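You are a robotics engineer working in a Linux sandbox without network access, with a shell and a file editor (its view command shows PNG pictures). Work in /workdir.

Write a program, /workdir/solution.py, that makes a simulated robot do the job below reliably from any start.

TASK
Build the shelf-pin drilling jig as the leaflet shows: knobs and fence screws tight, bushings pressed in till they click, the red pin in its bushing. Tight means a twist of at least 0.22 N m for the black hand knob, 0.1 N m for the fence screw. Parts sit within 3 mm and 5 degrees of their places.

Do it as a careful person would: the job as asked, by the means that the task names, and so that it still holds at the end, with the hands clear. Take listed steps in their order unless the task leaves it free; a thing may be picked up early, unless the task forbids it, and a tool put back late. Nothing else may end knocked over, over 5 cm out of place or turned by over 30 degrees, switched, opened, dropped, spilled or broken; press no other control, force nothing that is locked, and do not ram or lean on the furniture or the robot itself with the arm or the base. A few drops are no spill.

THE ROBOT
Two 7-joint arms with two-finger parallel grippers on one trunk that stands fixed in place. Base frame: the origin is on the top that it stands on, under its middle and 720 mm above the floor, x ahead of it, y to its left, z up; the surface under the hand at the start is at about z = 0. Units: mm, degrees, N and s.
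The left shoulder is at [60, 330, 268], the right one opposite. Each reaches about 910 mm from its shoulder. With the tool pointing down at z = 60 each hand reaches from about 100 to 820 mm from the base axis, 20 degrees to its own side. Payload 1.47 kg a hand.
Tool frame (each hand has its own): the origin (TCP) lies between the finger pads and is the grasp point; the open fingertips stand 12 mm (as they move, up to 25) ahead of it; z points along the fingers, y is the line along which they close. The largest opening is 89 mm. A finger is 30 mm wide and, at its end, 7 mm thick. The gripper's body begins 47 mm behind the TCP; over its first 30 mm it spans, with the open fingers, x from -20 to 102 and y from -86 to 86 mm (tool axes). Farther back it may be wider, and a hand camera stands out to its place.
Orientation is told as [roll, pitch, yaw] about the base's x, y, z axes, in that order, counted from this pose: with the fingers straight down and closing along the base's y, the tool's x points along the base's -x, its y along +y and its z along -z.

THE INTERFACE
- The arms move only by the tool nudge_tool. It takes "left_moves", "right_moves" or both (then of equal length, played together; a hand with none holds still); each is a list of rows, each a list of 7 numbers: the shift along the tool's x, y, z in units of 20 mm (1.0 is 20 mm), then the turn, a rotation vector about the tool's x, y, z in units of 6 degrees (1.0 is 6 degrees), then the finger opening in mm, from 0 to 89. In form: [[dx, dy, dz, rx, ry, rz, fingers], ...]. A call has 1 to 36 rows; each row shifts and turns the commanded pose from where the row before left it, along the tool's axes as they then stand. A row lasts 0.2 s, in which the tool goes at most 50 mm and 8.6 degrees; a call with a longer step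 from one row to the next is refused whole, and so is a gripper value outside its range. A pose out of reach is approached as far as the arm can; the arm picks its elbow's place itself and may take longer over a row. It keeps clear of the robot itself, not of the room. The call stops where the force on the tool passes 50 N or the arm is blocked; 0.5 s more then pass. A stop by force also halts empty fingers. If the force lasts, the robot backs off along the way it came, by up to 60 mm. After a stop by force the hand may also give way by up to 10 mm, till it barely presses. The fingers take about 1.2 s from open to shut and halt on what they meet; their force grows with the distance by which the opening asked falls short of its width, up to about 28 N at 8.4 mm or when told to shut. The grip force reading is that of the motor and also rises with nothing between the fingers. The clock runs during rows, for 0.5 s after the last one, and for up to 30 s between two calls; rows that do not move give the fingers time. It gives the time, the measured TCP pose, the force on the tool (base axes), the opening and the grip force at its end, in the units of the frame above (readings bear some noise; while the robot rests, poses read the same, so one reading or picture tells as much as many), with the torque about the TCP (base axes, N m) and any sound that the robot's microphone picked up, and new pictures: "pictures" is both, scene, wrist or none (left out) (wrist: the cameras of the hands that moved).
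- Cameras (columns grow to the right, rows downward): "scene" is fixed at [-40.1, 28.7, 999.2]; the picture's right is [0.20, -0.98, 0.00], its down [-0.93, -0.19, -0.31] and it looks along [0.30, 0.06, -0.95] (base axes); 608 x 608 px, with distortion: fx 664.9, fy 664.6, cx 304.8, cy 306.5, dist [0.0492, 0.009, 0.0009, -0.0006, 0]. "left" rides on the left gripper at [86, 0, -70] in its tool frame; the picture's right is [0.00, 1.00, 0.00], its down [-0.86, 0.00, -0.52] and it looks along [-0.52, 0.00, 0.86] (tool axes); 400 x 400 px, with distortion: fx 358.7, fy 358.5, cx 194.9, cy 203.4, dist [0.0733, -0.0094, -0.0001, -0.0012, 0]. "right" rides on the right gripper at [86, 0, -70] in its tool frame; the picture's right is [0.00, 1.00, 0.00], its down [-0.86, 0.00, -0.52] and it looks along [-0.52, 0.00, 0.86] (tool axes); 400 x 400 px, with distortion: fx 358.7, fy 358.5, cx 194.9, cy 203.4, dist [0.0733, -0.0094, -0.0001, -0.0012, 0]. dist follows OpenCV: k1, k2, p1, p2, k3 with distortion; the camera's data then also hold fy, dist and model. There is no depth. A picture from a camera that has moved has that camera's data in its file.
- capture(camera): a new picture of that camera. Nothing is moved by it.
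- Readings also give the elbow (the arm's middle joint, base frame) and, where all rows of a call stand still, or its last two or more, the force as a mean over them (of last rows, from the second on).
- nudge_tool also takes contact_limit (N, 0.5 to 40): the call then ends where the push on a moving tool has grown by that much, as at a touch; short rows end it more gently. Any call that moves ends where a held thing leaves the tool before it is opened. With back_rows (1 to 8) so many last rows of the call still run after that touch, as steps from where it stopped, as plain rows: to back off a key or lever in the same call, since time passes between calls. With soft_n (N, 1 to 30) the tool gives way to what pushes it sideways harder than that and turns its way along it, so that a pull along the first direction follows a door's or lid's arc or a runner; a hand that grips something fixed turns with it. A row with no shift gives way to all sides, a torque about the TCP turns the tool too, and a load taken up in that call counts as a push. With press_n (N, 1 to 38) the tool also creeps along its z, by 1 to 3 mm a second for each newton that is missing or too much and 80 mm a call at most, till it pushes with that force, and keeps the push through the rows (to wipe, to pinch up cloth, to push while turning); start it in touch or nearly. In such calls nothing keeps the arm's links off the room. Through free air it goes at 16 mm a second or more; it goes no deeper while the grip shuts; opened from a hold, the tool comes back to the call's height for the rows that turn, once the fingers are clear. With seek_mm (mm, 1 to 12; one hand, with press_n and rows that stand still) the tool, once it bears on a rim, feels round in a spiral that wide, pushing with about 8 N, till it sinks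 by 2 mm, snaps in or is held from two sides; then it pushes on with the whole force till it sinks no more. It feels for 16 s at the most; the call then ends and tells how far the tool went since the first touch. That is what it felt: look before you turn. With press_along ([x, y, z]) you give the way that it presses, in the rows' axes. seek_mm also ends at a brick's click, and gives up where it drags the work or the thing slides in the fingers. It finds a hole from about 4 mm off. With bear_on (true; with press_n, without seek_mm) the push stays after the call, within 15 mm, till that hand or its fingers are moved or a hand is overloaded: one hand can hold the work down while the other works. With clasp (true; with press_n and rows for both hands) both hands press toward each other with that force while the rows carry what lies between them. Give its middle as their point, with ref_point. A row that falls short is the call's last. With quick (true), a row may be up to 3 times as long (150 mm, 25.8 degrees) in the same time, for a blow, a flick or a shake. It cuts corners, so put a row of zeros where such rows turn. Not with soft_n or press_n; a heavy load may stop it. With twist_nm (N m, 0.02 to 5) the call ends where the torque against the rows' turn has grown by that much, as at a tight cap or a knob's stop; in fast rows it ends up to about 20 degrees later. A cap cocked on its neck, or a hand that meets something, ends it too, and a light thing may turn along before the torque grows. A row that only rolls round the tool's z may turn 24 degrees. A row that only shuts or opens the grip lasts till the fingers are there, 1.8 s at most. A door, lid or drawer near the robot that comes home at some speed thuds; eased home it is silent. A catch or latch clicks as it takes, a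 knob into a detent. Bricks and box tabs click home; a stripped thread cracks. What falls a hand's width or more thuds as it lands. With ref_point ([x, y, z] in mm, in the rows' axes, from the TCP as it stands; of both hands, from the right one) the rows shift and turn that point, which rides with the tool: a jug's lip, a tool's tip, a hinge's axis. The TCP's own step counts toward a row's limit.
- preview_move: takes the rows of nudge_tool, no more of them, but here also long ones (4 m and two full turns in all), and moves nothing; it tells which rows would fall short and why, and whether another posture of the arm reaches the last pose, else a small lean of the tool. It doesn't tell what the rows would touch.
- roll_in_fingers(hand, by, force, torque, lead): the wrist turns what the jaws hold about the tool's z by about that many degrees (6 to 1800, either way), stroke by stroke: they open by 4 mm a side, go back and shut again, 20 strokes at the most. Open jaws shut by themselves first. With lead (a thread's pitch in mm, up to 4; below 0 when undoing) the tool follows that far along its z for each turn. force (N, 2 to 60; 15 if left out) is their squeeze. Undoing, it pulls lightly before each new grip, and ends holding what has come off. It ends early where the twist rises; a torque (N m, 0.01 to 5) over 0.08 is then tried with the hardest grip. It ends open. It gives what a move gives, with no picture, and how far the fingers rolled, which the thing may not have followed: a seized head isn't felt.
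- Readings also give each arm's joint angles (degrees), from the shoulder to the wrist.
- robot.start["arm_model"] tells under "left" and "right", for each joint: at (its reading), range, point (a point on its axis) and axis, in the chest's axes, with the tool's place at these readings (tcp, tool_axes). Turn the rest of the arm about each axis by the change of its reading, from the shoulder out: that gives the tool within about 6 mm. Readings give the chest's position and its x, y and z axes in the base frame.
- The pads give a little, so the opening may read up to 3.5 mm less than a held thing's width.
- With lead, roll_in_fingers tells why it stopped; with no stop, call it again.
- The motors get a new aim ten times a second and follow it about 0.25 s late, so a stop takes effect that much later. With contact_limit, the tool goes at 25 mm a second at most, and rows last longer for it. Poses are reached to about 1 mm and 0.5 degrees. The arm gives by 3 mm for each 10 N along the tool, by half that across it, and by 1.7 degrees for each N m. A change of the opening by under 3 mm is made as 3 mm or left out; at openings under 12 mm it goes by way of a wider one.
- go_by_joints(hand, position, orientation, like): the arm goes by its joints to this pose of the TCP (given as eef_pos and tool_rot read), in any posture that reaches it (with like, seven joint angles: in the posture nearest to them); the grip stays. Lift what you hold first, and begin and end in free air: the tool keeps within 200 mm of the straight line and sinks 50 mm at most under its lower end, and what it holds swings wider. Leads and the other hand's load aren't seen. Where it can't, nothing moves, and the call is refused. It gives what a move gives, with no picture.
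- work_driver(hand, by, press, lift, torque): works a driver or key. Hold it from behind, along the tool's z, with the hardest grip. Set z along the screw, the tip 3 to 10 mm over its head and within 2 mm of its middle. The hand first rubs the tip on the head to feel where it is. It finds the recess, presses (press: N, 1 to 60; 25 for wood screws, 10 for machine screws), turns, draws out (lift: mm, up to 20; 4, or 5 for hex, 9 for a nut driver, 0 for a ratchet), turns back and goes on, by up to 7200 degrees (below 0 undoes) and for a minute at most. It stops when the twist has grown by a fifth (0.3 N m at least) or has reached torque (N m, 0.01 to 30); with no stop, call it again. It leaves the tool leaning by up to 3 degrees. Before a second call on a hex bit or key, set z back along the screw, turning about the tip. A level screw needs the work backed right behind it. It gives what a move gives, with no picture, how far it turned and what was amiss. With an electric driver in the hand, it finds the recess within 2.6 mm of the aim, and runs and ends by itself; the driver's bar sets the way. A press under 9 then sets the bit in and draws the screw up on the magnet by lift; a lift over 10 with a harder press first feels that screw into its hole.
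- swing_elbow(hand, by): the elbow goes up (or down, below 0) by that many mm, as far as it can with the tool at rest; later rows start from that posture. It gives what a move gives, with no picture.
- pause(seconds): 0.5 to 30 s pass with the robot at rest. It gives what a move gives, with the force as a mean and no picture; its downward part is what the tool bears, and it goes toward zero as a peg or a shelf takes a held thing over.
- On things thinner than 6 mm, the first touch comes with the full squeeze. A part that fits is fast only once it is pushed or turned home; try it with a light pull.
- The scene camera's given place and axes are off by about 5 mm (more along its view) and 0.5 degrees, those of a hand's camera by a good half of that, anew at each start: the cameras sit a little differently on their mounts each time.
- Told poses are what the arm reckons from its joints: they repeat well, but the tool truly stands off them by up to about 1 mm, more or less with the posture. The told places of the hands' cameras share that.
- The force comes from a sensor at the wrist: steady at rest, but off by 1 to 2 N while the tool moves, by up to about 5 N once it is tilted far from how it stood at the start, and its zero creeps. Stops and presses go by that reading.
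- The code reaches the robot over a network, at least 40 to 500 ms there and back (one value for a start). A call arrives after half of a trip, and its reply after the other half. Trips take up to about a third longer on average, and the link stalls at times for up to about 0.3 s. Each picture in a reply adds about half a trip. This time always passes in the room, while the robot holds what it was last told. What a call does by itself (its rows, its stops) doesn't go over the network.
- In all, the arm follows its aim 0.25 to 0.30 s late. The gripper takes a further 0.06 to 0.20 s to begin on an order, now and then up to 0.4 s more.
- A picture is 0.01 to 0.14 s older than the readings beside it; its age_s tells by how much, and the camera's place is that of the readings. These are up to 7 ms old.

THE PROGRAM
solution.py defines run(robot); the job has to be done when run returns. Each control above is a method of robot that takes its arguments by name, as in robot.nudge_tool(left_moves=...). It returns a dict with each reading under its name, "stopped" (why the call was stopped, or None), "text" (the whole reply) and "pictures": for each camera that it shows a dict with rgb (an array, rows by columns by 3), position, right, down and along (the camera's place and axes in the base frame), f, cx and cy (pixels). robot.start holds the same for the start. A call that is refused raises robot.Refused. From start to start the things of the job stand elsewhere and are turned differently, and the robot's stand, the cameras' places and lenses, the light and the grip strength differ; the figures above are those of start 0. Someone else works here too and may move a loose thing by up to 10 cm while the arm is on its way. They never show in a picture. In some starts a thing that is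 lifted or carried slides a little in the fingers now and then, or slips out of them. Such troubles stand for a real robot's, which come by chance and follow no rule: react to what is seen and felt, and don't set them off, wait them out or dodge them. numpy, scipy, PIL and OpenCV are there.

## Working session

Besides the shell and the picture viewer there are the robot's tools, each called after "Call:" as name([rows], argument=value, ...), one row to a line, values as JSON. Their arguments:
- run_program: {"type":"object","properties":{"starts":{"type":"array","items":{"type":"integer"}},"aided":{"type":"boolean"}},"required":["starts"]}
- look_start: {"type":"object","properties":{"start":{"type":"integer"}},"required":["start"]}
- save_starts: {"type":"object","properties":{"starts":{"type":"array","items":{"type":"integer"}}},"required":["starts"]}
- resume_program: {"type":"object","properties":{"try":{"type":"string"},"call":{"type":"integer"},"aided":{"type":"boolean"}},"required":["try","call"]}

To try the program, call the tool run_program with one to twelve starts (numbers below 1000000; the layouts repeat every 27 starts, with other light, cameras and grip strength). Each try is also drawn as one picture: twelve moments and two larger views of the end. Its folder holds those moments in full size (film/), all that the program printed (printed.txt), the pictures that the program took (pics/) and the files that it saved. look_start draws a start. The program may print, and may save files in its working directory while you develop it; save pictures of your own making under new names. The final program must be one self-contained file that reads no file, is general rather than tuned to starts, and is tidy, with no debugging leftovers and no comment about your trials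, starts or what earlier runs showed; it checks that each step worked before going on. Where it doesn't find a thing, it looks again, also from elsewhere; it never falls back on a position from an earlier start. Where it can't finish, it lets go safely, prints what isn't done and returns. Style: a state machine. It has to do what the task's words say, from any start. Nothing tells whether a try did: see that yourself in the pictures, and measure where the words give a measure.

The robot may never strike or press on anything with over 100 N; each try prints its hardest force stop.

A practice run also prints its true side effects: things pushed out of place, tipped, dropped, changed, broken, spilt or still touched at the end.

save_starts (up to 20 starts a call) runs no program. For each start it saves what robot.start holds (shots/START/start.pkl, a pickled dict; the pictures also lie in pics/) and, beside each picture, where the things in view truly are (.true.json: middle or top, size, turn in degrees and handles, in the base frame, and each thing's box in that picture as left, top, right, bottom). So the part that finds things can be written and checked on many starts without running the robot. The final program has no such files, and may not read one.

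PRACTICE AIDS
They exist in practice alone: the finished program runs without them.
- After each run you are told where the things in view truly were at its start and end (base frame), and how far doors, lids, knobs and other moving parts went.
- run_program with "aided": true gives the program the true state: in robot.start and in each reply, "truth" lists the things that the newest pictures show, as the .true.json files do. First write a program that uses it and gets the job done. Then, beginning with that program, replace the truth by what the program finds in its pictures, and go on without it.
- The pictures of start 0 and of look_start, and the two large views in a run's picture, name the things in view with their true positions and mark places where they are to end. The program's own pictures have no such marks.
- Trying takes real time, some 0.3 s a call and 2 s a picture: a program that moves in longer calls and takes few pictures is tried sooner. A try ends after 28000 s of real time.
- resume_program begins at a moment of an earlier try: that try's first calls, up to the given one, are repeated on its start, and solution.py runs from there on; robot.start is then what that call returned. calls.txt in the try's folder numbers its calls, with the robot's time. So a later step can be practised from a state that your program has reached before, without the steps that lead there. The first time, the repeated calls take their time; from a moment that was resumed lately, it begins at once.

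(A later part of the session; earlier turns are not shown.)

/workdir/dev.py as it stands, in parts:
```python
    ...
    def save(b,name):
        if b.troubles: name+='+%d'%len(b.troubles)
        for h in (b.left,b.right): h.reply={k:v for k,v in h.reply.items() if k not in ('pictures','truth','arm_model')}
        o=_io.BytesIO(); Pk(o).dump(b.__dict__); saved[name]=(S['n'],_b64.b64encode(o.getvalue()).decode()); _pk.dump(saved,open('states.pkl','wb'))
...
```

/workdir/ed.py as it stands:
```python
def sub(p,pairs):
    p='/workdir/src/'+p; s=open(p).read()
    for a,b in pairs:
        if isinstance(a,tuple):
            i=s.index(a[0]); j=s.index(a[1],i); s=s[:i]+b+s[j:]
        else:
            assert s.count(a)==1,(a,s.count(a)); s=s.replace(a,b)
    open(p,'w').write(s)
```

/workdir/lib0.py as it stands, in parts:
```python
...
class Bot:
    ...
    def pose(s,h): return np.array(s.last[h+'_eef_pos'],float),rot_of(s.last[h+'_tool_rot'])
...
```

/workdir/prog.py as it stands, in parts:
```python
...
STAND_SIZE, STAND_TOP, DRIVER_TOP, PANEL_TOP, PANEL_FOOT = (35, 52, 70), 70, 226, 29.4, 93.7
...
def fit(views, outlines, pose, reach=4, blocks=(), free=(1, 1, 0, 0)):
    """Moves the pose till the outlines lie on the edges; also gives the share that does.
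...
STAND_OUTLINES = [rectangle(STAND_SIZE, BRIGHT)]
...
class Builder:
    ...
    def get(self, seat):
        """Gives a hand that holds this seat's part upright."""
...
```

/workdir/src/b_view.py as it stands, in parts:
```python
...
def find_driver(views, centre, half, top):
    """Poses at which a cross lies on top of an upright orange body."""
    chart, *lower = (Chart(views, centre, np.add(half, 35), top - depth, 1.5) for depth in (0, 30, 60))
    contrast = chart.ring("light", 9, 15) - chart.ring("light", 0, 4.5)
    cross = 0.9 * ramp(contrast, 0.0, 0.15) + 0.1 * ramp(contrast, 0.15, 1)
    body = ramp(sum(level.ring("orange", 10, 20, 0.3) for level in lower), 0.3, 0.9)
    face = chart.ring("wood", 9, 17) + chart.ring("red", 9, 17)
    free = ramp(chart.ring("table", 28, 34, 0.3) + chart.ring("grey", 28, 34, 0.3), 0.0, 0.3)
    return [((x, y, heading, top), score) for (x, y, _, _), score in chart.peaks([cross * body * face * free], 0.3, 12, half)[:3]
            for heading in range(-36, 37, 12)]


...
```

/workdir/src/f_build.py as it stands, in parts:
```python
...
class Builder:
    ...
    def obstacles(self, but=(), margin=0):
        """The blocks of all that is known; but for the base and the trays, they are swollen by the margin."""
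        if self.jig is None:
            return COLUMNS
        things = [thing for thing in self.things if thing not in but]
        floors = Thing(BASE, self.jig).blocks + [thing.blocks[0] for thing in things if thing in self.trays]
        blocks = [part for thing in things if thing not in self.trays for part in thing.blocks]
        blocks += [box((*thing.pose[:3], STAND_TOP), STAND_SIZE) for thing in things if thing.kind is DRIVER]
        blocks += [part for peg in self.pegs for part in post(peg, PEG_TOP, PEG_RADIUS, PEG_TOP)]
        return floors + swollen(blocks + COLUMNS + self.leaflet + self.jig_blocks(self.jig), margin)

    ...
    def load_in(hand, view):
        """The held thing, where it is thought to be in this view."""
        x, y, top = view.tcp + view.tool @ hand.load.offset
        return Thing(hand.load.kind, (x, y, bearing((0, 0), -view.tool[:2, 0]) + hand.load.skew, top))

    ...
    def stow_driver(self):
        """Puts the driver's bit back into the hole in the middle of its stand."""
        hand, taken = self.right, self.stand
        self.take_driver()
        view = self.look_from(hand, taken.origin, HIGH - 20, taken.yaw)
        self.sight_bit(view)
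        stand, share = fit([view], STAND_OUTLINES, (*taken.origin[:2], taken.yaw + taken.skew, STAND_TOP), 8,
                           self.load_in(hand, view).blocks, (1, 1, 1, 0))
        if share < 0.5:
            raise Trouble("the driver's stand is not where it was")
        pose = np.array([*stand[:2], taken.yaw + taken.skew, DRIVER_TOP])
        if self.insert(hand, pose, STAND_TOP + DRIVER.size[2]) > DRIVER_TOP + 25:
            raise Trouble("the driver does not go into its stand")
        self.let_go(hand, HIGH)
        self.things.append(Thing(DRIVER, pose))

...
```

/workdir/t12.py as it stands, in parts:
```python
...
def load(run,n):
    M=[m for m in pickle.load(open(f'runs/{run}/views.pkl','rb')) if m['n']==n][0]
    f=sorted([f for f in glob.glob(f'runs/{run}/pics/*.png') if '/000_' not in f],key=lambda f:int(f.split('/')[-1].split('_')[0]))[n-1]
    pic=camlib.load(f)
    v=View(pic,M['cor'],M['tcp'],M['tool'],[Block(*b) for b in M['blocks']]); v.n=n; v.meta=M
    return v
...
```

```bash
cd /workdir && ls; ls shots | tr '\n' ' '; ls runs 2>/dev/null | tail -5; cat dev.py; cat build.sh res.py rec.sh tr.sh pic.sh
```

```text
build.sh
cal1.pkl
camlib.py
corpus.py
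corpus1.pkl
cview.py
dbg.py
dev.py
drop.txt
e1.py
e2.py
e3.py
e4.py
e5.py
e6.py
ed.py
exp1.py
kin.py
last.sh
lg.sh
lib0.py
lib1.py
m1.png
m2.png
mont.py
montr.py
pic.sh
pics
prog.py
rec.sh
res.py
runs
shots
solution.py
src
src_bak_0210
start0
survey.py
t1.py
t10.py
t11.py
t12.py
t13.py
t14.py
t15.py
t16.py
t2.py
t20.py
t21.py
t22.py
t23.py
t24.py
t25.py
t26.py
t27.py
t28.py
t29.py
t3.py
t30.py
t31.py
t32.py
t33.py
t34.py
t35.py
t36.py
t37.py
t38.py
t39.py
t4.py
t40.py
t5.py
t6.py
t7.py
t8.py
t9.py
tr.sh
vis.py
x1.py
x2.py
x3.py
0 1 10 11 12 13 14 15 16 17 18 19 2 20 21 22 23 24 25 26 27 28 29 3 30 31 4 5 6 7 8 81 83 87 88 9 91 93 049_start200
049_start204
049_start206
049_start247
050_start200


# ======== development wrapper
import pickle as _pk, time as _time, traceback as _tb
_run=run
def run(robot):
    f=open('trace.txt','w'); G=globals(); S={'n':0,'t':0,'pic':0,'T':{}}; views=[]
    def log(*a): print(*a,file=f,flush=True)
    def fm(a,d=1): return '['+' '.join(f'{x:.{d}f}' for x in np.ravel(a))+']'
    def truth(r):
        for t in r.get('truth',[]):
            key=(t['name'],tuple(t['centre']),t.get('tilt'))
            if key not in S['T']: S['T'][key]=1; log('      T',t['name'],t['centre'],t.get('yaw'),t.get('tilt'))
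    class P:
        start=robot.start; Refused=robot.Refused
        def __getattr__(s,name):
            def call(**kw):
                r=getattr(robot,name)(**kw); S['n']+=1
                if name=='capture': S['pic']+=1; truth(r); return r
                h='left' if 'left_moves' in kw else 'right' if 'right_moves' in kw else kw.get('hand'); S['t']=r['time_s']
                import sys; fr=sys._getframe(1); names=[]
                while fr and len(names)<3:
                    if fr.f_code.co_name not in('play','w','<lambda>','<listcomp>','follow','glide'): names.append(fr.f_code.co_name)
                    fr=fr.f_back
                log(f"#{S['n']} {r['time_s']:.0f} {h[0]} {names[1]}.{names[0]}",fm(r[h+'_eef_pos']),fm(r[h+'_tool_rot']),'F'+fm(r[h+'_contact_force']),'Tz%.2f'%r[h+'_wrist_torque'][2],'w',r[h+'_gripper_width'],'J'+fm(np.array(r[h+'_joint angles'])[[0,2,4]],0),r.get('heard',''),('STOP '+r['stopped'][:150]) if r['stopped'] else '')
                known=('time_s','stopped','text','pictures','truth','heard','chest position','chest axes')
                extra={k:v for k,v in r.items() if k not in known and not k.startswith(('left','right','stop'))}
                if extra: log('      X',extra)
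                if name=='work_driver' or (kw.get('twist_nm') and not r['stopped'] and r['time_s']-S.get('t0',0)<2.5): log(r['text'][:200],'...',r['text'][r['text'].find('chest axes'):])
                S['t0']=r['time_s']
                return r
            return call
    _look=Hand.look
    def look(h):
        v=_look(h); v.n=S['pic']; views.append(dict(n=v.n,call=S['n'],side=h.side,cor=h.correction,tcp=v.tcp,tool=v.tool,blocks=[tuple(b) for b in v.blocks],width=float(h.width),state=S.get('state'),load=h.load and (h.load.kind.name,h.load.offset,h.load.skew)))
        log('   look',v.n); return v
    Hand.look=look
    _fit=G['fit']
    def fit(vs,outlines,pose,*a,**k):
        p,q=_fit(vs,outlines,pose,*a,**k)
        import sys; fr=sys._getframe(1); n=fr.f_code.co_name
        if n=='measured': n=fr.f_locals['self'].kind.name+'/'+fr.f_back.f_code.co_name
        if n=='fit_jig': n=fr.f_back.f_code.co_name
        if n=='<genexpr>': n='held'
        if not n.endswith(('find','<listcomp>','leaning_washer','spot_jig')): log('   fit',n,[v.n for v in vs],fm(p,2),'d',fm(p[:3]-np.array(pose[:3]),2),'%.2f'%q)
        return p,q
    G['fit']=fit
    _find=G['find']
    def find(kind,vs,*a,**k):
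        T=_find(kind,vs,*a,**k); log('   find',kind.name,[v.n for v in vs],*['%s%s %.2f*%.2f'%(fm(t.pose),'L' if t.kind is LEANING_WASHER else '',t.share,t.score) for t in T[:8]]); return T
    G['find']=find
    _ff=G['fit_fallen']
    def fit_fallen(kind,vs,place,floor,step,blocks):
        t=_ff(kind,vs,place,floor,step,blocks)
        if t.score>0.35 or step<1: log('   fallen',kind.name,[v.n for v in vs] if step<1 else '',fm(t.middle),'head %.0f tilt %.0f q %.2f'%(t.pose[2],t.tilt,t.score))
        return t
    G['fit_fallen']=fit_fallen
    _cal=Hand.calibrate
    def cal(h,vs,c): _cal(h,vs,c); log('   cal',fm(c[:3]),fm(np.degrees(c[3:])),fm(h.bias,2),fm(h.lens_to_tcp,2))
    Hand.calibrate=cal
    _carry=Builder.carry_to; dropped=set()
    def carry_to(b,hand,seat):
        import zlib; name=S['state']; rng=np.random.default_rng([zlib.crc32(name.encode()),int(abs(b.bench[0]*1000+b.bench[1]*100)),SEED])
        p=max([v for k,v in DROP.items() if k in name]+[0])
        if name not in dropped and rng.random()<p:
            dropped.add(name); log('   DROP',name); goal=b.pose_of(seat)[:2]
            hand.slide(LOW,30)
            path=hand.line([((*goal,LOW),hand.yaw)],40)[:8]; k=rng.integers(0,min(3,len(path))); rows=[]
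            for i,(place,axes) in enumerate(path[:k+2]+path[:k+2][-1:]*6):
                rows.append([float(v) for v in (*(hand.axes.T@(place-hand.aim)/20),0,0,0,hand.load.width+9 if k<=i<k+3 else 0)]); hand.aim=place
            hand.note(b.robot.nudge_tool(**{f"{hand.side}_moves":rows}),True)
        return _carry(b,hand,seat)
    Builder.carry_to=carry_to
    import io as _io, base64 as _b64
    names={}
    for k,v in list(G.items()):
        if isinstance(v,(Kind,Seat)) or (isinstance(v,type) and k in ('Thing','Hand','Load','Block','Trouble','OutOfReach','Seat')): names[k]=v
        elif k.endswith('_SEATS'): names.update({f'{k}{i}':x for i,x in enumerate(v)})
    ids={id(v):k for k,v in names.items()}
    class Pk(_pk.Pickler):
        def persistent_id(s,o): return 'robot' if isinstance(o,P) else ids.get(id(o))
    class Up(_pk.Unpickler):
        def persistent_load(s,k): return S['P'] if k=='robot' else names[k]
    def save(b,name):
        if b.troubles: name+='+%d'%len(b.troubles)
        for h in (b.left,b.right): h.reply={k:v for k,v in h.reply.items() if k not in ('pictures','truth','arm_model')}
        o=_io.BytesIO(); Pk(o).dump(b.__dict__); saved[name]=(S['n'],_b64.b64encode(o.getvalue()).decode()); _pk.dump(saved,open('states.pkl','wb'))
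    saved={}
    if RESUME:
        S['n']=RESUME[1]; _init=Builder.__init__
        def init(b,r): _init(b,r); b.__dict__.update(Up(_io.BytesIO(_b64.b64decode(RESUME[2]))).load())
        Builder.__init__=init
    _states=Builder.states
    def states(b):
        A=_states(b); S['b']=b
        if RESUME: K=list(A); A={k:A[k] for k in K[K.index(RESUME[0].split('+')[0]):]}; '+' in RESUME[0] and dropped.add(RESUME[0].split('+')[0])
        def wrapd(name,fn):
            def w():
                log('==',name,'call',S['n'],'t',S['t']); S['state']=name
                save(b,name)
                if name==STOP_AT: raise SystemExit
                if any(k in name for k in SKIP): return
                if DROP and len(b.troubles)>=5: log('!! GIVEUP',name); b.give_up(); return
                try: fn()
                except Exception as e: log('!!',name,repr(e)); raise
            return w
        return {k:wrapd(k,v) for k,v in A.items()}
    Builder.states=states
    truth(robot.start); t0=_time.process_time()
    S['P']=P()
    try: _run(S['P'])
    except SystemExit: pass
    except Exception: log(_tb.format_exc()); print(_tb.format_exc()[-600:])
    _pk.dump(views,open('views.pkl','wb')); print('calls',S['n'],'t',S['t'],'cpu %.0f'%(_time.process_time()-t0))
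STOP_AT=None; RESUME=None; DROP={}; SEED=0; SKIP=()
#!/bin/bash
cd /workdir; cat src/a_head.py src/b_view.py src/c_edges.py src/d_kinds.py src/e_hand.py src/f_build.py > prog.py
if [ "$1" = final ]; then cp prog.py solution.py; else cat prog.py dev.py > solution.py; fi
python -m pyflakes prog.py 2>/dev/null; python -c "import prog"
import sys,pickle,os
# res.py run "state" ["stop state"]
os.system('/workdir/build.sh'); n,b=pickle.load(open(f'/workdir/runs/{sys.argv[1]}/states.pkl','rb'))[sys.argv[2]]
open('/workdir/solution.py','a').write(f"\nRESUME=({sys.argv[2]!r},{n},{b!r})\nSTOP_AT={(sys.argv[3] if len(sys.argv)>3 else None)!r}\n"); print('call',n)
#!/bin/bash
# rec.sh run : summary of the recoveries
grep "^==\|^!!\|DROP\|   fallen .*\[[0-9, ]*\] \[\|hand_over.grip\|set_down.slide\|Traceback\|Error" /workdir/runs/$1/trace.txt | sed 's/ call \([0-9]*\) t.*/ c\1/; s/Trouble//; s/\] \[[-0-9. ]*\] F.* w / w /; s/J\[.*//' | awk '/^==/{if($2$3$4$5!=last)printf "\n%s", $0; else printf " |%s", $NF; last=$2$3$4$5; sub(/c[0-9]+$/,"",last); next}{printf " ;%s",$0}' | cut -c1-${W:-700}
#!/bin/bash
# tr.sh run from to [exclude] : compact trace
sed -n "/== $2/,/== ${3:-zzzz}/p" /workdir/runs/$1/trace.txt | grep -v "${4:-\.settle\|travel.move\|^   look\|^      T}" | sed 's/STOP stopped in row/STOP/; s/(.* hand): the force on the tool changed.*/touch/; s/-0.0 /0 /g; s/ 0.0 / 0 /g; s/\[0.0 /[0 /g; s/ Tz-\?0.0[012]//; s/\[-\?0\(\.[0-5]\)\? -\?0\(\.[0-5]\)\? \(-\?[0-9.]*\)\] F/y\3 F/; s/ F\[-\?0\(\.[0-9]\)\? -\?0\(\.[0-9]\)\? -\?0\(\.[0-9]\)\?\]//' | cut -c1-${W:-150}
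#!/bin/bash
# pic.sh run cols scale n1 n2 ... -> montage of the looks with these numbers
r=$1; c=$2; s=$3; shift 3; F=()
for n in "$@"; do F+=("runs/$r/pics/$(ls runs/$r/pics | grep png | grep -v '^000' | sort -n | sed -n ${n}p)"); done
echo ${F[@]} | sed 's/runs[^ ]*pics.//g'; python montr.py m1.png $c $s "${F[@]}"
```

```bash
cd /workdir && python - <<'E'
import json,glob
for s in sorted(glob.glob('shots/*'),key=lambda p:int(p.split('/')[1])):
    T={}
    for f in glob.glob(s+'/pics/*.true.json')+glob.glob(s+'/*.true.json'):
        d=json.load(open(f))
        L=d if isinstance(d,list) else d.get('things',d)
        for t in L:
            T[t['name']]=t
    out=[]
    for k,t in T.items():
        if any(w in k for w in('driver','stand','tray','base')): out.append(f"{k[:14]} {t['centre'][0]:.0f},{t['centre'][1]:.0f} y{t.get('yaw')}")
    print(s[6:],' | '.join(sorted(out)))
E
grep " T .*\(driver\|stand\)" runs/049_start247/trace.txt | head; grep "find driver" runs/04[5-9]*/trace.txt | cut -c1-120 | head -60
```

```text
0 jig base 270,60 y-90.0
1 jig base 270,60 y-90.0
2 jig base 270,60 y-90.0
3 jig base 270,60 y-90.0
4 jig base 220,10 y-90.0
5 jig base 270,60 y-90.0
6 jig base 270,60 y-90.0
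7 jig base 270,60 y-90.0
8 jig base 270,60 y-90.0
9 jig base 270,60 y-90.0
10 jig base 270,60 y-90.0
11 jig base 270,60 y-90.0
12 jig base 270,60 y-90.0
13 jig base 270,60 y-90.0
14 jig base 270,60 y-90.0
15 jig base 270,60 y-90.0
16 jig base 270,60 y-90.0
17 jig base 270,60 y-90.0
18 jig base 270,60 y-90.0
19 jig base 270,60 y-90.0
20 jig base 270,60 y-90.0
21 jig base 270,60 y-90.0
22 jig base 270,60 y-90.0
23 jig base 270,60 y-90.0
24 jig base 270,60 y-90.0
25 jig base 270,60 y-90.0
26 jig base 270,60 y-90.0
27 jig base 270,60 y-90.0
28 jig base 270,60 y-90.0
29 jig base 270,60 y-90.0
30 jig base 270,60 y-90.0
31 jig base 220,10 y-90.0
81 jig base 270,60 y-90.0
83 jig base 270,60 y-90.0
87 jig base 270,60 y-90.0
88 jig base 270,60 y-90.0
91 jig base 270,60 y-90.0
93 jig base 270,60 y-90.0
runs/045_start167/trace.txt:   find driver [19, 20] [403.6 -202.5 -0.6 226.0] 0.85*0.93
runs/045_start167/trace.txt:   find driver [97, 98] [403.6 -202.8 0.1 226.0] 0.96*0.94
runs/045_start170/trace.txt:   find driver [19, 20] [402.9 -200.6 -0.2 226.0] 0.92*0.95
runs/045_start170/trace.txt:   find driver [92, 93] [403.2 -200.9 0.2 226.0] 0.99*0.95
runs/045_start175/trace.txt:   find driver [19, 20] [404.0 -200.3 -0.3 226.0] 0.87*0.94
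runs/045_start175/trace.txt:   find driver [39, 40] [403.6 -200.0 -0.6 226.0] 1.00*0.94
runs/045_start175/trace.txt:   find driver [121, 122] [404.1 -200.5 -0.5 226.0] 0.99*0.95
runs/045_start193/trace.txt:   find driver [19, 20] [353.9 -251.9 -0.0 226.0] 0.84*0.92
runs/045_start193/trace.txt:   find driver [45, 46] [353.8 -251.9 -0.0 226.0] 0.95*0.91
runs/045_start193/trace.txt:   find driver [58, 59] [353.1 -251.7 -2.2 226.0] 0.58*0.92
runs/045_start193/trace.txt:   find driver [69, 70] [353.5 -251.8 -0.6 226.0] 0.79*0.93
runs/045_start193/trace.txt:   find driver [82, 83] [353.4 -252.1 -0.9 226.0] 0.78*0.91
runs/045_start193/trace.txt:   find driver [93, 94] [353.5 -251.8 -0.1 226.0] 0.67*0.92
runs/045_start193/trace.txt:   find driver [106, 107] [353.6 -252.3 -0.7 226.0] 0.76*0.91
runs/048_start163/trace.txt:   find driver [19, 20] [404.0 -200.5 -0.1 226.0] 1.00*0.92
runs/048_start163/trace.txt:   find driver [63, 64] [404.0 -200.5 -0.8 226.0] 0.95*0.92
runs/048_start163/trace.txt:   find driver [74, 75] [404.5 -200.5 0.2 226.0] 1.00*0.92
runs/048_start163/trace.txt:   find driver [85, 86] [404.4 -200.5 0.1 226.0] 1.00*0.92
runs/048_start163/trace.txt:   find driver [96, 97] [404.0 -200.4 -0.5 226.0] 1.00*0.92
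runs/048_start163/trace.txt:   find driver [107, 108] [404.3 -200.3 0.0 226.0] 0.99*0.92
runs/048_start163/trace.txt:   find driver [118, 119] [404.6 -200.4 -0.0 226.0] 1.00*0.92
runs/048_start168/trace.txt:   find driver [19, 20] [404.1 -200.2 0.0 226.0] 0.89*0.95
runs/048_start168/trace.txt:   find driver [94, 95] [404.0 -200.5 -0.1 226.0] 0.95*0.95
runs/048_start169/trace.txt:   find driver [19, 20] [404.5 -201.7 -1.2 226.0] 0.73*0.92
runs/048_start169/trace.txt:   find driver [98, 99] [404.8 -201.9 -0.0 226.0] 1.00*0.94
runs/048_start171/trace.txt:   find driver [19, 20] [404.0 -200.2 -0.3 226.0] 0.92*0.93
runs/048_start171/trace.txt:   find driver [95, 96] [404.1 -200.4 0.7 226.0] 0.96*0.93
runs/048_start174/trace.txt:   find driver [19, 20] [403.6 -202.2 -0.2 226.0] 0.92*0.93
runs/048_start174/trace.txt:   find driver [92, 93] [403.1 -202.1 -0.5 226.0] 0.98*0.92
runs/048_start174/trace.txt:   find driver [106, 107] [402.8 -202.2 -1.3 226.0] 0.93*0.92
runs/048_start174/trace.txt:   find driver [125, 126] [403.4 -202.4 -0.8 226.0] 0.85*0.93
runs/048_start220/trace.txt:   find driver [19, 20] [358.3 -249.6 25.8 226.0] 0.51*0.94
runs/048_start220/trace.txt:   find driver [55, 56] [358.5 -249.6 26.3 226.0] 0.57*0.94
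runs/048_start220/trace.txt:   find driver [77, 78] [358.3 -249.4 25.9 226.0] 0.53*0.94
runs/048_start220/trace.txt:   find driver [89, 90] [357.8 -249.8 23.5 226.0] 0.42*0.95
runs/048_start220/trace.txt:   find driver [101, 102] [358.2 -249.5 26.2 226.0] 0.67*0.93
runs/048_start220/trace.txt:   find driver [113, 114] [357.5 -250.0 24.8 226.0] 0.57*0.94
runs/048_start220/trace.txt:   find driver [125, 126] [359.7 -248.8 29.7 226.0] 0.48*0.94
runs/048_start220/trace.txt:   find driver [137, 138] [358.2 -249.5 26.2 226.0] 0.72*0.93
runs/049_start189/trace.txt:   find driver [19, 20] [402.3 -201.6 -1.0 226.0] 0.88*0.95
runs/049_start189/trace.txt:   find driver [55, 56] [402.6 -201.7 -0.4 226.0] 0.93*0.95
runs/049_start189/trace.txt:   find driver [69, 70] [402.4 -201.8 -0.2 226.0] 0.94*0.95
runs/049_start189/trace.txt:   find driver [81, 82] [402.5 -201.8 -0.5 226.0] 0.98*0.95
runs/049_start189/trace.txt:   find driver [93, 94] [402.3 -201.8 -0.1 226.0] 1.00*0.95
runs/049_start189/trace.txt:   find driver [105, 106] [402.8 -201.8 -0.3 226.0] 0.91*0.95 [396.4 -162.2 -0.3 226.0] 0.42
runs/049_start189/trace.txt:   find driver [117, 118] [402.3 -201.6 -0.5 226.0] 0.99*0.95
runs/049_start191/trace.txt:   find driver [19, 20] [403.5 -199.9 0.1 226.0] 0.75*0.95
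runs/049_start191/trace.txt:   find driver [98, 99] [403.5 -200.2 0.2 226.0] 1.00*0.95
runs/049_start192/trace.txt:   find driver [19, 20] [403.9 -201.7 -0.3 226.0] 0.99*0.93
runs/049_start192/trace.txt:   find driver [51, 52] [404.0 -201.7 -0.3 226.0] 0.97*0.93
runs/049_start192/trace.txt:   find driver [93, 94] [404.2 -201.8 -0.1 226.0] 0.92*0.93
runs/049_start192/trace.txt:   find driver [119, 120] [404.2 -201.9 0.1 226.0] 1.00*0.92
runs/049_start192/trace.txt:   find driver [136, 137] [404.3 -201.8 -0.0 226.0] 0.98*0.93
runs/049_start192/trace.txt:   find driver [157, 158] [404.1 -202.0 0.1 226.0] 0.88*0.93
runs/049_start192/trace.txt:   find driver [183, 184] [404.3 -202.0 0.1 226.0] 1.00*0.93
runs/049_start199/trace.txt:   find driver [19, 20] [403.7 -200.2 -0.1 226.0] 0.97*0.93
runs/049_start199/trace.txt:   find driver [93, 94] [403.8 -200.4 -0.9 226.0] 0.87*0.93
runs/049_start200/trace.txt:   find driver [19, 20] [404.1 -202.4 -0.1 226.0] 0.95*0.93
runs/049_start200/trace.txt:   find driver [78, 79] [404.7 -202.4 -0.6 226.0] 0.97*0.93
runs/049_start200/trace.txt:   find driver [89, 90] [403.9 -202.6 -0.4 226.0] 1.00*0.94
```

```bash
cd /workdir && ls shots/4 shots/4/pics; python - <<'E'
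import json,glob
for s in ['4','31','0','5']:
    for f in sorted(glob.glob('shots/'+s+'/pics/*.true.json')):
        d=json.load(open(f))
        L=d if isinstance(d,list) else d.get('things',d)
        print(s,f[-22:],[(t['name'],t['centre'],t.get('yaw')) for t in L if any(w in t['name'] for w in ('driv','stand','tray','rack','screw'))])
E
grep -h "find driver" runs/049_start247/trace.txt runs/*start31/trace.txt runs/*start4/trace.txt | cut -c1-120 | head -20; grep -h " T " runs/049_start247/trace.txt | awk '{print $2,$3}' | sort | uniq -c; sed -n '/== put the driver back/,$p' runs/049_start247/trace.txt | grep -v "^   look\|      T" | cut -c1-140 | head -20
```

```text
shots/4:
pics
start.pkl

shots/4/pics:
000_left.json
000_left.png
000_left.true.json
000_right.json
000_right.png
000_right.true.json
000_scene.json
000_scene.png
000_scene.true.json
4 ics/000_left.true.json [('fence screw', [256.0, -195.0, 21.0], -90.0)]
4 cs/000_right.true.json [('fence screw', [256.0, -195.0, 21.0], -90.0)]
4 cs/000_scene.true.json [('fence screw', [256.0, -195.0, 21.0], -90.0)]
31 ics/000_left.true.json [('fence screw', [256.0, -195.0, 21.0], -90.0)]
31 cs/000_right.true.json [('fence screw', [256.0, -195.0, 21.0], -90.0)]
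31 cs/000_scene.true.json [('fence screw', [256.0, -195.0, 21.0], -90.0)]
0 ics/000_left.true.json [('fence screw', [306.0, -145.0, 21.0], -90.0)]
0 cs/000_right.true.json [('fence screw', [306.0, -145.0, 21.0], -90.0)]
0 cs/000_scene.true.json [('fence screw', [306.0, -145.0, 21.0], -90.0)]
5 ics/000_left.true.json [('fence screw', [306.0, -145.0, 21.0], -90.0)]
5 cs/000_right.true.json [('fence screw', [306.0, -145.0, 21.0], -90.0)]
5 cs/000_scene.true.json [('fence screw', [306.0, -145.0, 21.0], -90.0)]
   find driver [19, 20] [352.7 -254.3 35.9 226.0] 0.88*0.91
   find driver [91, 92] [352.9 -253.7 36.3 226.0] 0.79*0.92
   find driver [18, 19] [355.5 -246.0 27.0 226.0] 0.50*0.60
   find driver [39, 40] [359.7 -243.6 26.0 226.0] 0.95*0.61
   find driver [51, 52] [359.3 -244.8 26.4 226.0] 0.90*0.63
   find driver [59, 60] [359.9 -244.1 27.2 226.0] 0.90*0.55
   find driver [67, 68] [358.8 -244.2 26.3 226.0] 0.96*0.60
   find driver [75, 76]
   find driver [18, 19] [359.5 -244.2 25.8 226.0] 0.90*1.00
   find driver [39, 40] [359.3 -244.1 25.8 226.0] 0.95*1.00
   find driver [47, 48] [359.0 -244.9 25.5 226.0] 0.80*1.00
   find driver [55, 56] [360.2 -243.9 25.8 226.0] 0.90*1.00
   find driver [63, 64] [358.7 -244.5 24.3 226.0] 0.81*1.00
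   find driver [18, 19] [359.5 -244.4 25.8 226.0] 0.90*1.00
   find driver [30, 31] [359.4 -244.0 25.9 226.0] 0.95*1.00
   find driver [66, 67] [359.3 -245.4 25.9 226.0] 0.90*1.00
   find driver [74, 75] [360.1 -244.2 25.6 226.0] 0.90*1.00
   find driver [80, 81] [358.7 -244.4 25.8 226.0] 0.93*1.00
   find driver [88, 89] [360.0 -245.3 25.3 226.0] 0.90*1.00
   find driver [36, 37] [358.8 -246.1 25.3 226.0] 0.80*1.00
     19 black hand
     39 drill bushing
      5 fence screw
     22 fender washer
      9 guide bar
      6 index pin
      6 jig base
      5 jig fence
     21 jig spacer
== put the driver back call 723 t 1275.4
#724 1278 r travel.move [354.8 -254.7 300.5] [-0.2 0.1 -53.3] F[0.0 0.5 -4.2] Tz0.03 w 42.0 J[35 -16 -9]  
   fit held [95] [353.17 -254.45 36.55 325.03] d [-0.29 -0.22 0.19] 1.00
   fit held [95] [353.17 -254.45 36.56 325.03] d [-0.29 -0.22 0.20] 1.00
   fit held [95] [353.22 -254.41 36.72 315.56] d [-0.24 -0.18 0.36] 0.52
   fit held [95] [353.41 -254.76 36.55 324.60] d [-0.06 -0.53 0.19] 1.00
   fit held [95] [353.26 -254.50 36.51 324.60] d [-0.20 -0.27 0.15] 1.00
   fit stow_driver [95] [351.99 -246.38 30.15 70.00] d [-0.93 7.34 -6.16] 0.12
!! put the driver back Trouble("the driver's stand is not where it was")
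== put the driver back call 725 t 1278.0
#726 1279 r travel.move [354.7 -254.5 300.5] [-0.2 0.1 -53.3] F[0.0 0.5 -4.2] Tz0.03 w 42.0 J[35 -16 -9]  
   fit held [96] [353.04 -254.34 36.47 325.11] d [-0.31 -0.23 0.11] 1.00
   fit held [96] [353.01 -254.37 36.34 319.63] d [-0.34 -0.25 -0.02] 0.48
   fit held [96] [353.06 -254.33 36.49 316.09] d [-0.29 -0.21 0.13] 0.48
   fit held [96] [353.33 -254.71 36.47 324.60] d [-0.02 -0.60 0.11] 1.00
   fit held [96] [353.16 -254.39 36.46 324.60] d [-0.19 -0.27 0.10] 1.00
   fit stow_driver [96] [351.42 -248.63 31.13 70.00] d [-1.50 5.09 -5.18] 0.15
!! put the driver back Trouble("the driver's stand is not where it was")
== put the driver back call 727 t 1279.0
#728 1280 r travel.move [354.7 -254.5 300.5] [-0.2 0.1 -53.3] F[0.0 0.5 -4.1] Tz0.02 w 42.0 J[35 -16 -9]  grep: runs/*start4/trace.txt: No such file or directory
```

```bash
cd /workdir && ls runs/049_start247 runs/049_start247/film | head -40; ls runs/049_start247/pics | head -5; head -c 1500 runs/049_start247/printed.txt; sed -n 1,22p runs/049_start247/trace.txt | grep -v "      T" | cut -c1-150
```

```text
runs/049_start247:
calls.txt
film
film.png
pics
printed.txt
solution.py
states.pkl
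trace.txt
views.pkl

runs/049_start247/film:
00_0s.png
01_37s.png
02_97s.png
03_142s.png
04_203s.png
05_294s.png
06_459s.png
07_628s.png
08_779s.png
09_916s.png
10_1138s.png
11_1303s.png
000_left.json
000_left.png
000_right.json
000_right.png
000_scene.json
put the driver back: the driver's stand is not where it was
put the driver back: the driver's stand is not where it was
put the driver back: the driver's stand is not where it was
put the driver back: the driver's stand is not where it was
put the driver back: the driver's stand is not where it was
put the driver back: the driver's stand is not where it was
put the driver back: the driver's stand is not where it was
Not done: "put the driver back" and all that follows it.
calls 744 t 1302.5 cpu 26
== clear the hands call 0 t 0
#1 5 r travel.move [299.3 -539.5 320.1] [-0.1 -0.2 -90.0] F[0.3 0.0 -0.3] Tz0.00 w 88.8 J[-1 -29 -17]  
#2 8 l travel.move [299.6 540.3 319.4] [-0.1 -0.2 -89.8] F[0.0 -0.2 0.2] Tz0.00 w 88.8 J[-43 1 1]  
#3 10 l unwind.take_posture [299.5 540.6 319.1] [0.0 -0.2 -89.7] F[-0.1 -0.6 0.1] Tz0.00 w 88.8 J[10 -36 -23]  
== find the jig call 3 t 10.1
#4 13 l travel.move [329.4 178.5 319.9] [-0.1 0.2 -90.0] F[-0.2 -0.2 0.1] Tz0.00 w 88.8 J[22 6 3]  
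```

```bash
cd /workdir && python - <<'E'
from PIL import Image
fs=['runs/049_start247/film/00_0s.png','runs/049_start247/film/01_37s.png','runs/045_start193/film/00_0s.png','runs/048_start220/film/00_0s.png']
ims=[Image.open(f).convert('RGB') for f in fs]; print([i.size for i in ims])
w,h=ims[0].size
M=Image.new('RGB',(2*w,2*h))
for k,i in enumerate(ims): M.paste(i,((k%2)*w,(k//2)*h))
M.save('m1.png')
import pickle
for s in ('4','31'):
    d=pickle.load(open(f'shots/{s}/start.pkl','rb')); print(s,d['right_eef_pos'],d['right_tool_rot'],d['left_eef_pos'],d['right_elbow'])
E
for r in 045_start193 048_start220 049_start247; do python -c "
import json;d=json.load(open('runs/$r/pics/000_right.json'));print('$r',d['position'])"; head -3 runs/$r/calls.txt | cut -c1-200; done
```

```text
[(640, 400), (640, 400), (640, 400), (640, 400)]
4 [458.3, 63.5, 266.0] [0.0, 0.0, 0.0] [432.6, 478.5, 344.6] [157.9, -239.9, 534.2]
31 [462.3, 18.9, 254.6] [0.0, 0.0, 0.0] [356.2, 459.1, 358.8] [148.0, -266.1, 544.9]
045_start193 [377.0, 11.3, 414.6]
1 4.2 s nudge_tool
2 5.7 s go_by_joints
3 9.3 s nudge_tool
048_start220 [375.4, 18.6, 348.8]
1 4.3 s nudge_tool
2 5.5 s go_by_joints
3 9.1 s nudge_tool
049_start247 [372.1, 52.8, 337.7]
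1 4.7 s nudge_tool
2 8.2 s nudge_tool
3 10.1 s go_by_joints
```

View /workdir/m1.png

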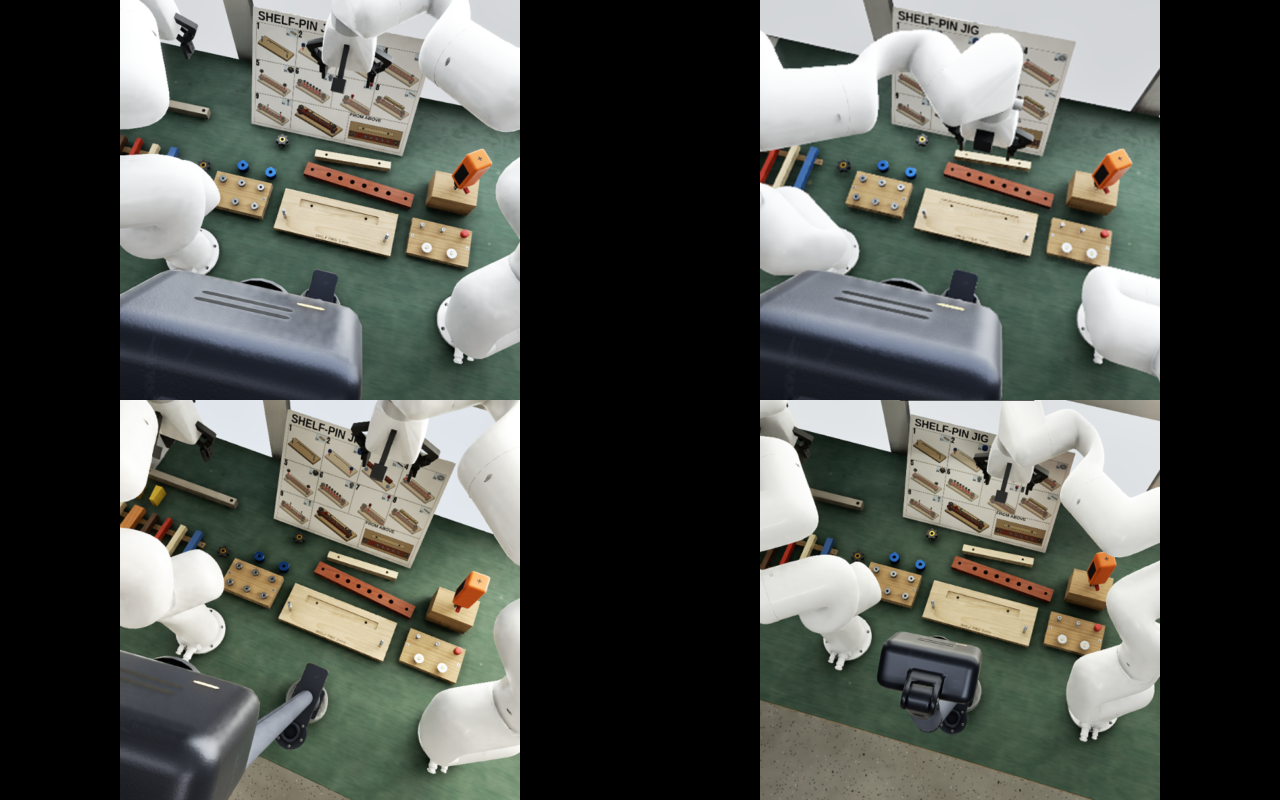

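```bash
cd /workdir && python - <<'E'
from PIL import Image
import glob
rows=[]
for r,box in (('049_start247',(400,130,520,250)),('048_start220',(400,120,520,240)),('045_start193',(400,150,520,270))):
    fs=sorted(glob.glob(f'runs/{r}/film/*'))[:4]; print(fs)
    rows.append([Image.open(f).convert('RGB').crop(box).resize((300,300),Image.LANCZOS) for f in fs])
M=Image.new('RGB',(1200,900))
for j,row in enumerate(rows):
    for k,i in enumerate(row): M.paste(i,(k*300,j*300))
M.save('m1.png')
E
sed -n 1,60p runs/049_start247/trace.txt | grep -v "      T\|look" | cut -c1-130 | head -24
```

```text
['runs/049_start247/film/00_0s.png', 'runs/049_start247/film/01_37s.png', 'runs/049_start247/film/02_97s.png', 'runs/049_start247/film/03_142s.png']
['runs/048_start220/film/00_0s.png', 'runs/048_start220/film/01_40s.png', 'runs/048_start220/film/02_81s.png', 'runs/048_start220/film/03_129s.png']
['runs/045_start193/film/00_0s.png', 'runs/045_start193/film/01_25s.png', 'runs/045_start193/film/02_52s.png', 'runs/045_start193/film/03_93s.png']
== clear the hands call 0 t 0
#1 5 r travel.move [299.3 -539.5 320.1] [-0.1 -0.2 -90.0] F[0.3 0.0 -0.3] Tz0.00 w 88.8 J[-1 -29 -17]  
#2 8 l travel.move [299.6 540.3 319.4] [-0.1 -0.2 -89.8] F[0.0 -0.2 0.2] Tz0.00 w 88.8 J[-43 1 1]  
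#3 10 l unwind.take_posture [299.5 540.6 319.1] [0.0 -0.2 -89.7] F[-0.1 -0.6 0.1] Tz0.00 w 88.8 J[10 -36 -23]  
== find the jig call 3 t 10.1
#4 13 l travel.move [329.4 178.5 319.9] [-0.1 0.2 -90.0] F[-0.2 -0.2 0.1] Tz0.00 w 88.8 J[22 6 3]  
   find base [1] [220.5 18.2 0.2 18.0] 0.70*0.83
   find guide bar [1] [328.6 -15.9 -4.6 18.0] 0.52*0.75
== calibrate the left hand call 5 t 13.2
#6 18 l travel.move [249.3 17.7 131.1] [-0.1 0.1 -90.0] F[0.3 0.0 0.0] Tz0.00 w 88.8 J[27 32 10]  
#8 22 l travel.move [250.4 18.4 129.7] [0.2 0.0 179.8] F[-0.1 0.0 0.4] Tz0.00 w 88.8 J[41 18 6]  
#10 26 l travel.move [250.4 18.3 129.4] [-0.1 0.1 89.9] F[-0.1 -0.2 -0.1] Tz0.00 w 88.8 J[51 8 2]  
#12 29 l travel.move [250.5 18.5 130.7] [-0.1 0.0 -0.1] F[0.2 0.0 0.2] Tz-0.01 w 88.8 J[61 -2 -1]  
#14 31 l travel.move [200.9 18.4 250.3] [-0.1 -0.1 0.0] F[0.0 0.0 0.3] Tz0.00 w 88.8 J[66 0 0]  
#16 37 l travel.move [300.6 17.9 249.9] [-0.1 -0.2 -179.8] F[-0.3 -0.3 0.0] Tz0.00 w 88.8 J[30 20 6]  
   fit calibrate [2, 3, 4, 5, 6, 7] [219.50 9.06 0.51 18.00] d [-0.96 -9.13 0.32] 0.96
   cal [1.2 2.6 -6.6] [-0.2 0.2 -0.3] [0.99 0.26 0.00] [-0.12 37.98 103.97]
#18 42 l travel.move [197.8 9.6 50.9] [0.0 0.1 -89.7] F[0.2 -0.1 -0.1] Tz0.00 w 24.0 J[13 55 6]  
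#19 45 l calibrate.slide [198.1 9.1 43.1] [0.1 0.0 -89.7] F[0.1 0.0 0.8] Tz0.01 w 24.0 J[12 55 1]  STOP stopped in row 13 (left ha
#20 47 l calibrate.slide [198.0 9.4 159.9] [0.2 -0.1 -89.7] F[0.0 -0.3 0.2] Tz0.00 w 24.0 J[21 45 22]  
== calibrate the right hand call 20 t 46.6
#21 51 l travel.move [303.4 540.0 320.3] [-0.1 0.1 -89.9] F[-0.2 0.0 0.2] Tz-0.01 w 24.0 J[13 -37 -24]  
#22 56 r travel.move [248.9 9.4 129.4] [-0.1 0.0 0.0] F[0.4 0.2 0.0] Tz0.01 w 88.8 J[41 20 4]  
#24 60 r travel.move [248.4 9.5 129.8] [0.1 0.1 -90.0] F[0.0 -0.1 0.2] Tz0.01 w 88.8 J[32 29 6]  
```

View /workdir/m1.png

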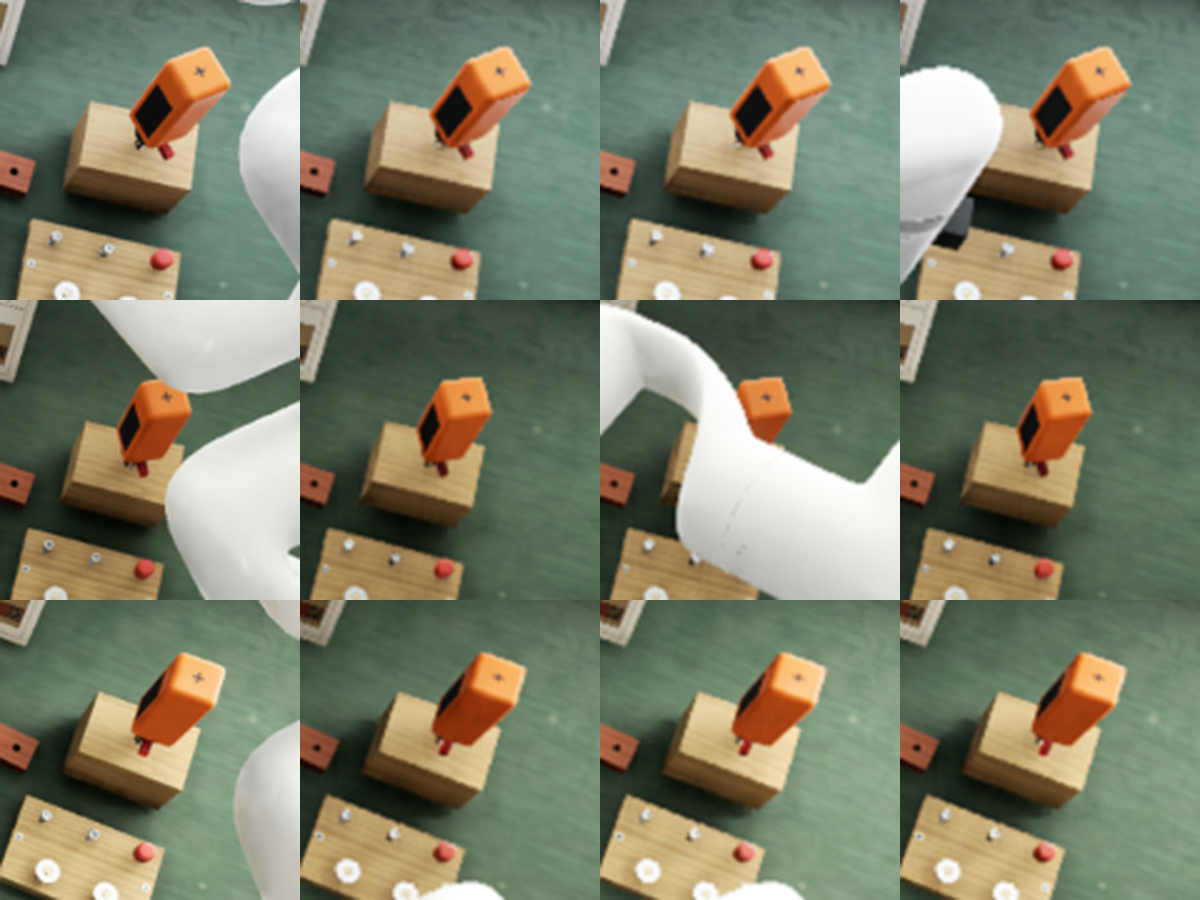

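```bash
cd /workdir && python - <<'E'
from ed import sub
sub('f_build.py',[
("""        stand, share = fit([view], STAND_OUTLINES, (*taken.origin[:2], taken.yaw + taken.skew, STAND_TOP), 8,
                           self.load_in(hand, view).blocks, (1, 1, 1, 0))
""","""        guesses = [(*taken.origin[:2], self.bench[2] + skew, STAND_TOP) for skew in range(-45, 46, 15)]
        stand, share = max((fit([view], STAND_OUTLINES, guess, reach, self.load_in(hand, view).blocks, (1, 1, 1, 0))
                            for guess in guesses for reach in (6, 12)), key=itemgetter(1))
"""),
("box((*thing.pose[:3], STAND_TOP), STAND_SIZE)","box((*thing.pose[:2], self.bench[2], STAND_TOP), STAND_SIZE)")])
sub('b_view.py',[("range(-36, 37, 12)","range(-60, 61, 12)")])
E
cat t40.py; python t40.py | tail -60
```

```text
import re,os,numpy as np
names={'spacer':'jig spacer','guide bar':'guide bar','washer':'fender washer','leaning washer':'fender washer','knob':'black hand knob','bushing':'drill bushing','pin':'index pin','fence':'jig fence','screw':'fence screw'}
seen=set()
for r in sorted(os.listdir('runs')):
    f=f'runs/{r}/trace.txt'
    if not os.path.exists(f): continue
    L=open(f).read().split('\n'); out=[]
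    for i,l in enumerate(L):
        m=re.search(r"the ([a-z ]+) has slipped",l)
        if not m or m[1] not in names: continue
        nat=not any('DROP' in x for x in L[max(0,i-4):i]); pos=[x for x in L[max(0,i-5):i] if x.startswith('#')]
        at=re.search(r'\[(\S+) (\S+) (\S+)\]',pos[-1]).groups() if pos else '???'
        old=[np.array(re.search(r'\[(.*)\]',x)[1].split(','),float) for x in L[:i] if x.startswith('      T '+names[m[1]])]
        land=None
        for x in L[i+1:]:
            if x.startswith('#') and 'lift.slide' in x: break
            if x.startswith('      T '+names[m[1]]):
                c=np.array(re.search(r'\[(.*)\]',x)[1].split(','),float)
                if not any(np.linalg.norm(c-o)<6 for o in old) and c[2]<52: land=(*c.astype(int),x.split()[-1]); break
        out.append(f"{'N' if nat else 'i'} {m[1]} z{float(at[2]):.0f}->{','.join(map(str,land)) if land else None}")
    if out: print(r,'; '.join(out))
033_start91 N spacer z56->344,349,10,0; N bushing z160->132,355,8,80
036_start135 i spacer z160->448,197,10,180
036_start139 i spacer z160->291,259,10,180; N spacer z161->222,-14,28,180; N spacer z320->None
036_start146 i spacer z160->278,227,14,90
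037_start139 i spacer z160->294,-132,14,90
037_start146 i spacer z160->370,207,10,0; i spacer z160->377,206,14,90; i knob z160->None; i bushing z160->318,217,8,80; i bushing z160->294,282,32,80; i pin z160->263,-105,24,180; i fence z161->366,73,10,0; i screw z160->None
048_start174 N fence z161->None; N fence z59->None
049_start189 N knob z60->456,233,14,53; N knob z104->-90,91,17,90
049_start192 N bushing z74->None; N bushing z160->303,283,32,80
049_start200 N bushing z160->None
```

```bash
cd /workdir && ./build.sh final
```

```text
(no output)
```

Call:
run_program(starts=[257,259])

```text
start 257: the program ran to its end; ended at 1470 s after 756 calls; force stops 0; side effects: none; picture: runs/051_start257/film.png
truly, at the start (base frame, mm): jig base middle [270.0, 60.0, 37.0], turned -90.0 degrees; guide bar middle [378.0, 57.0, 9.0], turned -95.0 degrees; jig fence middle [455.0, 54.0, 10.0], turned -95.0 degrees; jig spacer middle [352.0, 242.0, 10.0], turned -87.0 degrees; fender washer middle [267.0, -185.0, 19.0], turned -94.0 degrees; jig spacer middle [367.0, 397.0, 10.0], turned -93.0 degrees; fender washer middle [254.0, -225.0, 29.0], turned -90.0 degrees; index pin middle [306.0, -245.0, 26.0], turned -90.0 degrees; drill bushing middle [254.0, 365.0, 21.0], turned -90.0 degrees; drill bushing middle [254.0, 315.0, 21.0], turned -90.0 degrees; drill bushing middle [254.0, 265.0, 21.0], turned -90.0 degrees; drill bushing middle [306.0, 365.0, 21.0], turned -90.0 degrees; drill bushing middle [306.0, 315.0, 21.0], turned -90.0 degrees; drill bushing middle [306.0, 265.0, 21.0], turned -90.0 degrees; black hand knob middle [456.0, 188.0, 11.0], turned -88.0 degrees; fence screw middle [306.0, -145.0, 21.0], turned -90.0 degrees
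truly, at the end (base frame, mm): jig base middle [269.0, 59.0, 37.0], turned -91.0 degrees; guide bar middle [246.0, 59.0, 47.0], turned -91.0 degrees; jig fence middle [294.0, 59.0, 24.0], turned -91.0 degrees; index pin middle [247.0, 139.0, 59.0], turned -91.0 degrees; drill bushing middle [246.0, 43.0, 53.0], turned -90.0 degrees; drill bushing middle [246.0, -21.0, 53.0], turned -90.0 degrees; drill bushing middle [247.0, 107.0, 53.0], turned -91.0 degrees; drill bushing middle [247.0, 75.0, 53.0], turned -91.0 degrees; drill bushing middle [246.0, 11.0, 53.0], turned -90.0 degrees; drill bushing middle [247.0, 139.0, 53.0], turned -82.0 degrees; black hand knob middle [245.0, -66.0, 69.0], turned -126.0 degrees; fence screw middle [293.0, -12.0, 21.0], turned -165.0 degrees; black hand knob middle [248.0, 184.0, 69.0], turned -96.0 degrees; fence screw middle [295.0, 128.0, 21.0], turned -167.0 degrees; pressure bar middle [283.0, 520.0, 15.0], turned -90.0 degrees; maple strip middle [280.0, 570.0, 16.0], turned -91.0 degrees
The jig is built.

start 259: the program ran to its end; ended at 2039 s after 1117 calls; force stops 0; side effects: none; picture: runs/051_start259/film.png
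truly, at the start (base frame, mm): jig base middle [270.0, 60.0, 37.0], turned -90.0 degrees; guide bar middle [368.0, 70.0, 9.0], turned -92.0 degrees; jig fence middle [430.0, 29.0, 10.0], turned -88.0 degrees; jig spacer middle [370.0, 295.0, 10.0], turned -105.0 degrees; fender washer middle [254.0, -165.0, 29.0], turned -90.0 degrees; jig spacer middle [370.0, 383.0, 10.0], turned -69.0 degrees; fender washer middle [254.0, -225.0, 29.0], turned -90.0 degrees; index pin middle [306.0, -245.0, 26.0], turned -90.0 degrees; drill bushing middle [254.0, 365.0, 21.0], turned -90.0 degrees; drill bushing middle [254.0, 315.0, 21.0], turned -90.0 degrees; drill bushing middle [254.0, 265.0, 21.0], turned -90.0 degrees; drill bushing middle [306.0, 365.0, 21.0], turned -90.0 degrees; drill bushing middle [306.0, 315.0, 21.0], turned -90.0 degrees; drill bushing middle [306.0, 265.0, 21.0], turned -90.0 degrees; black hand knob middle [431.0, 247.0, 11.0], turned -100.0 degrees; fence screw middle [306.0, -145.0, 21.0], turned -90.0 degrees
truly, at the end (base frame, mm): jig base middle [274.0, 59.0, 37.0], turned -93.0 degrees; guide bar middle [253.0, 60.0, 47.0], turned -93.0 degrees; jig fence middle [299.0, 58.0, 24.0], turned -93.0 degrees; index pin middle [257.0, 139.0, 59.0], turned -93.0 degrees; drill bushing middle [257.0, 140.0, 53.0], turned 110.0 degrees; drill bushing middle [249.0, -20.0, 53.0], turned -93.0 degrees; drill bushing middle [252.0, 44.0, 53.0], turned -93.0 degrees; drill bushing middle [251.0, 12.0, 53.0], turned -94.0 degrees; drill bushing middle [255.0, 108.0, 53.0], turned -91.0 degrees; drill bushing middle [254.0, 76.0, 53.0], turned -93.0 degrees; black hand knob middle [258.0, 185.0, 69.0], turned -144.0 degrees; fence screw middle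 [303.0, 128.0, 21.0], turned -172.0 degrees; black hand knob middle [247.0, -64.0, 69.0], turned 163.0 degrees; fence screw middle [296.0, -12.0, 21.0], turned -165.0 degrees; pressure bar middle [283.0, 520.0, 15.0], turned -90.0 degrees; maple strip middle [280.0, 570.0, 16.0], turned -91.0 degrees
fit spacer 2: the fingers missed the spacer
start knob 1: the knob does not go in
start knob 1: the knob does not go in
press in bushing 2: the bushing has slipped from the fingers
press in bushing 6: the right hand did not get to its place
press in bushing 6: the bushing has slipped from the fingers
press in bushing 6: the bushing has slipped from the fingers
fit fence 1: the fence has slipped from the fingers
The jig is built.
```

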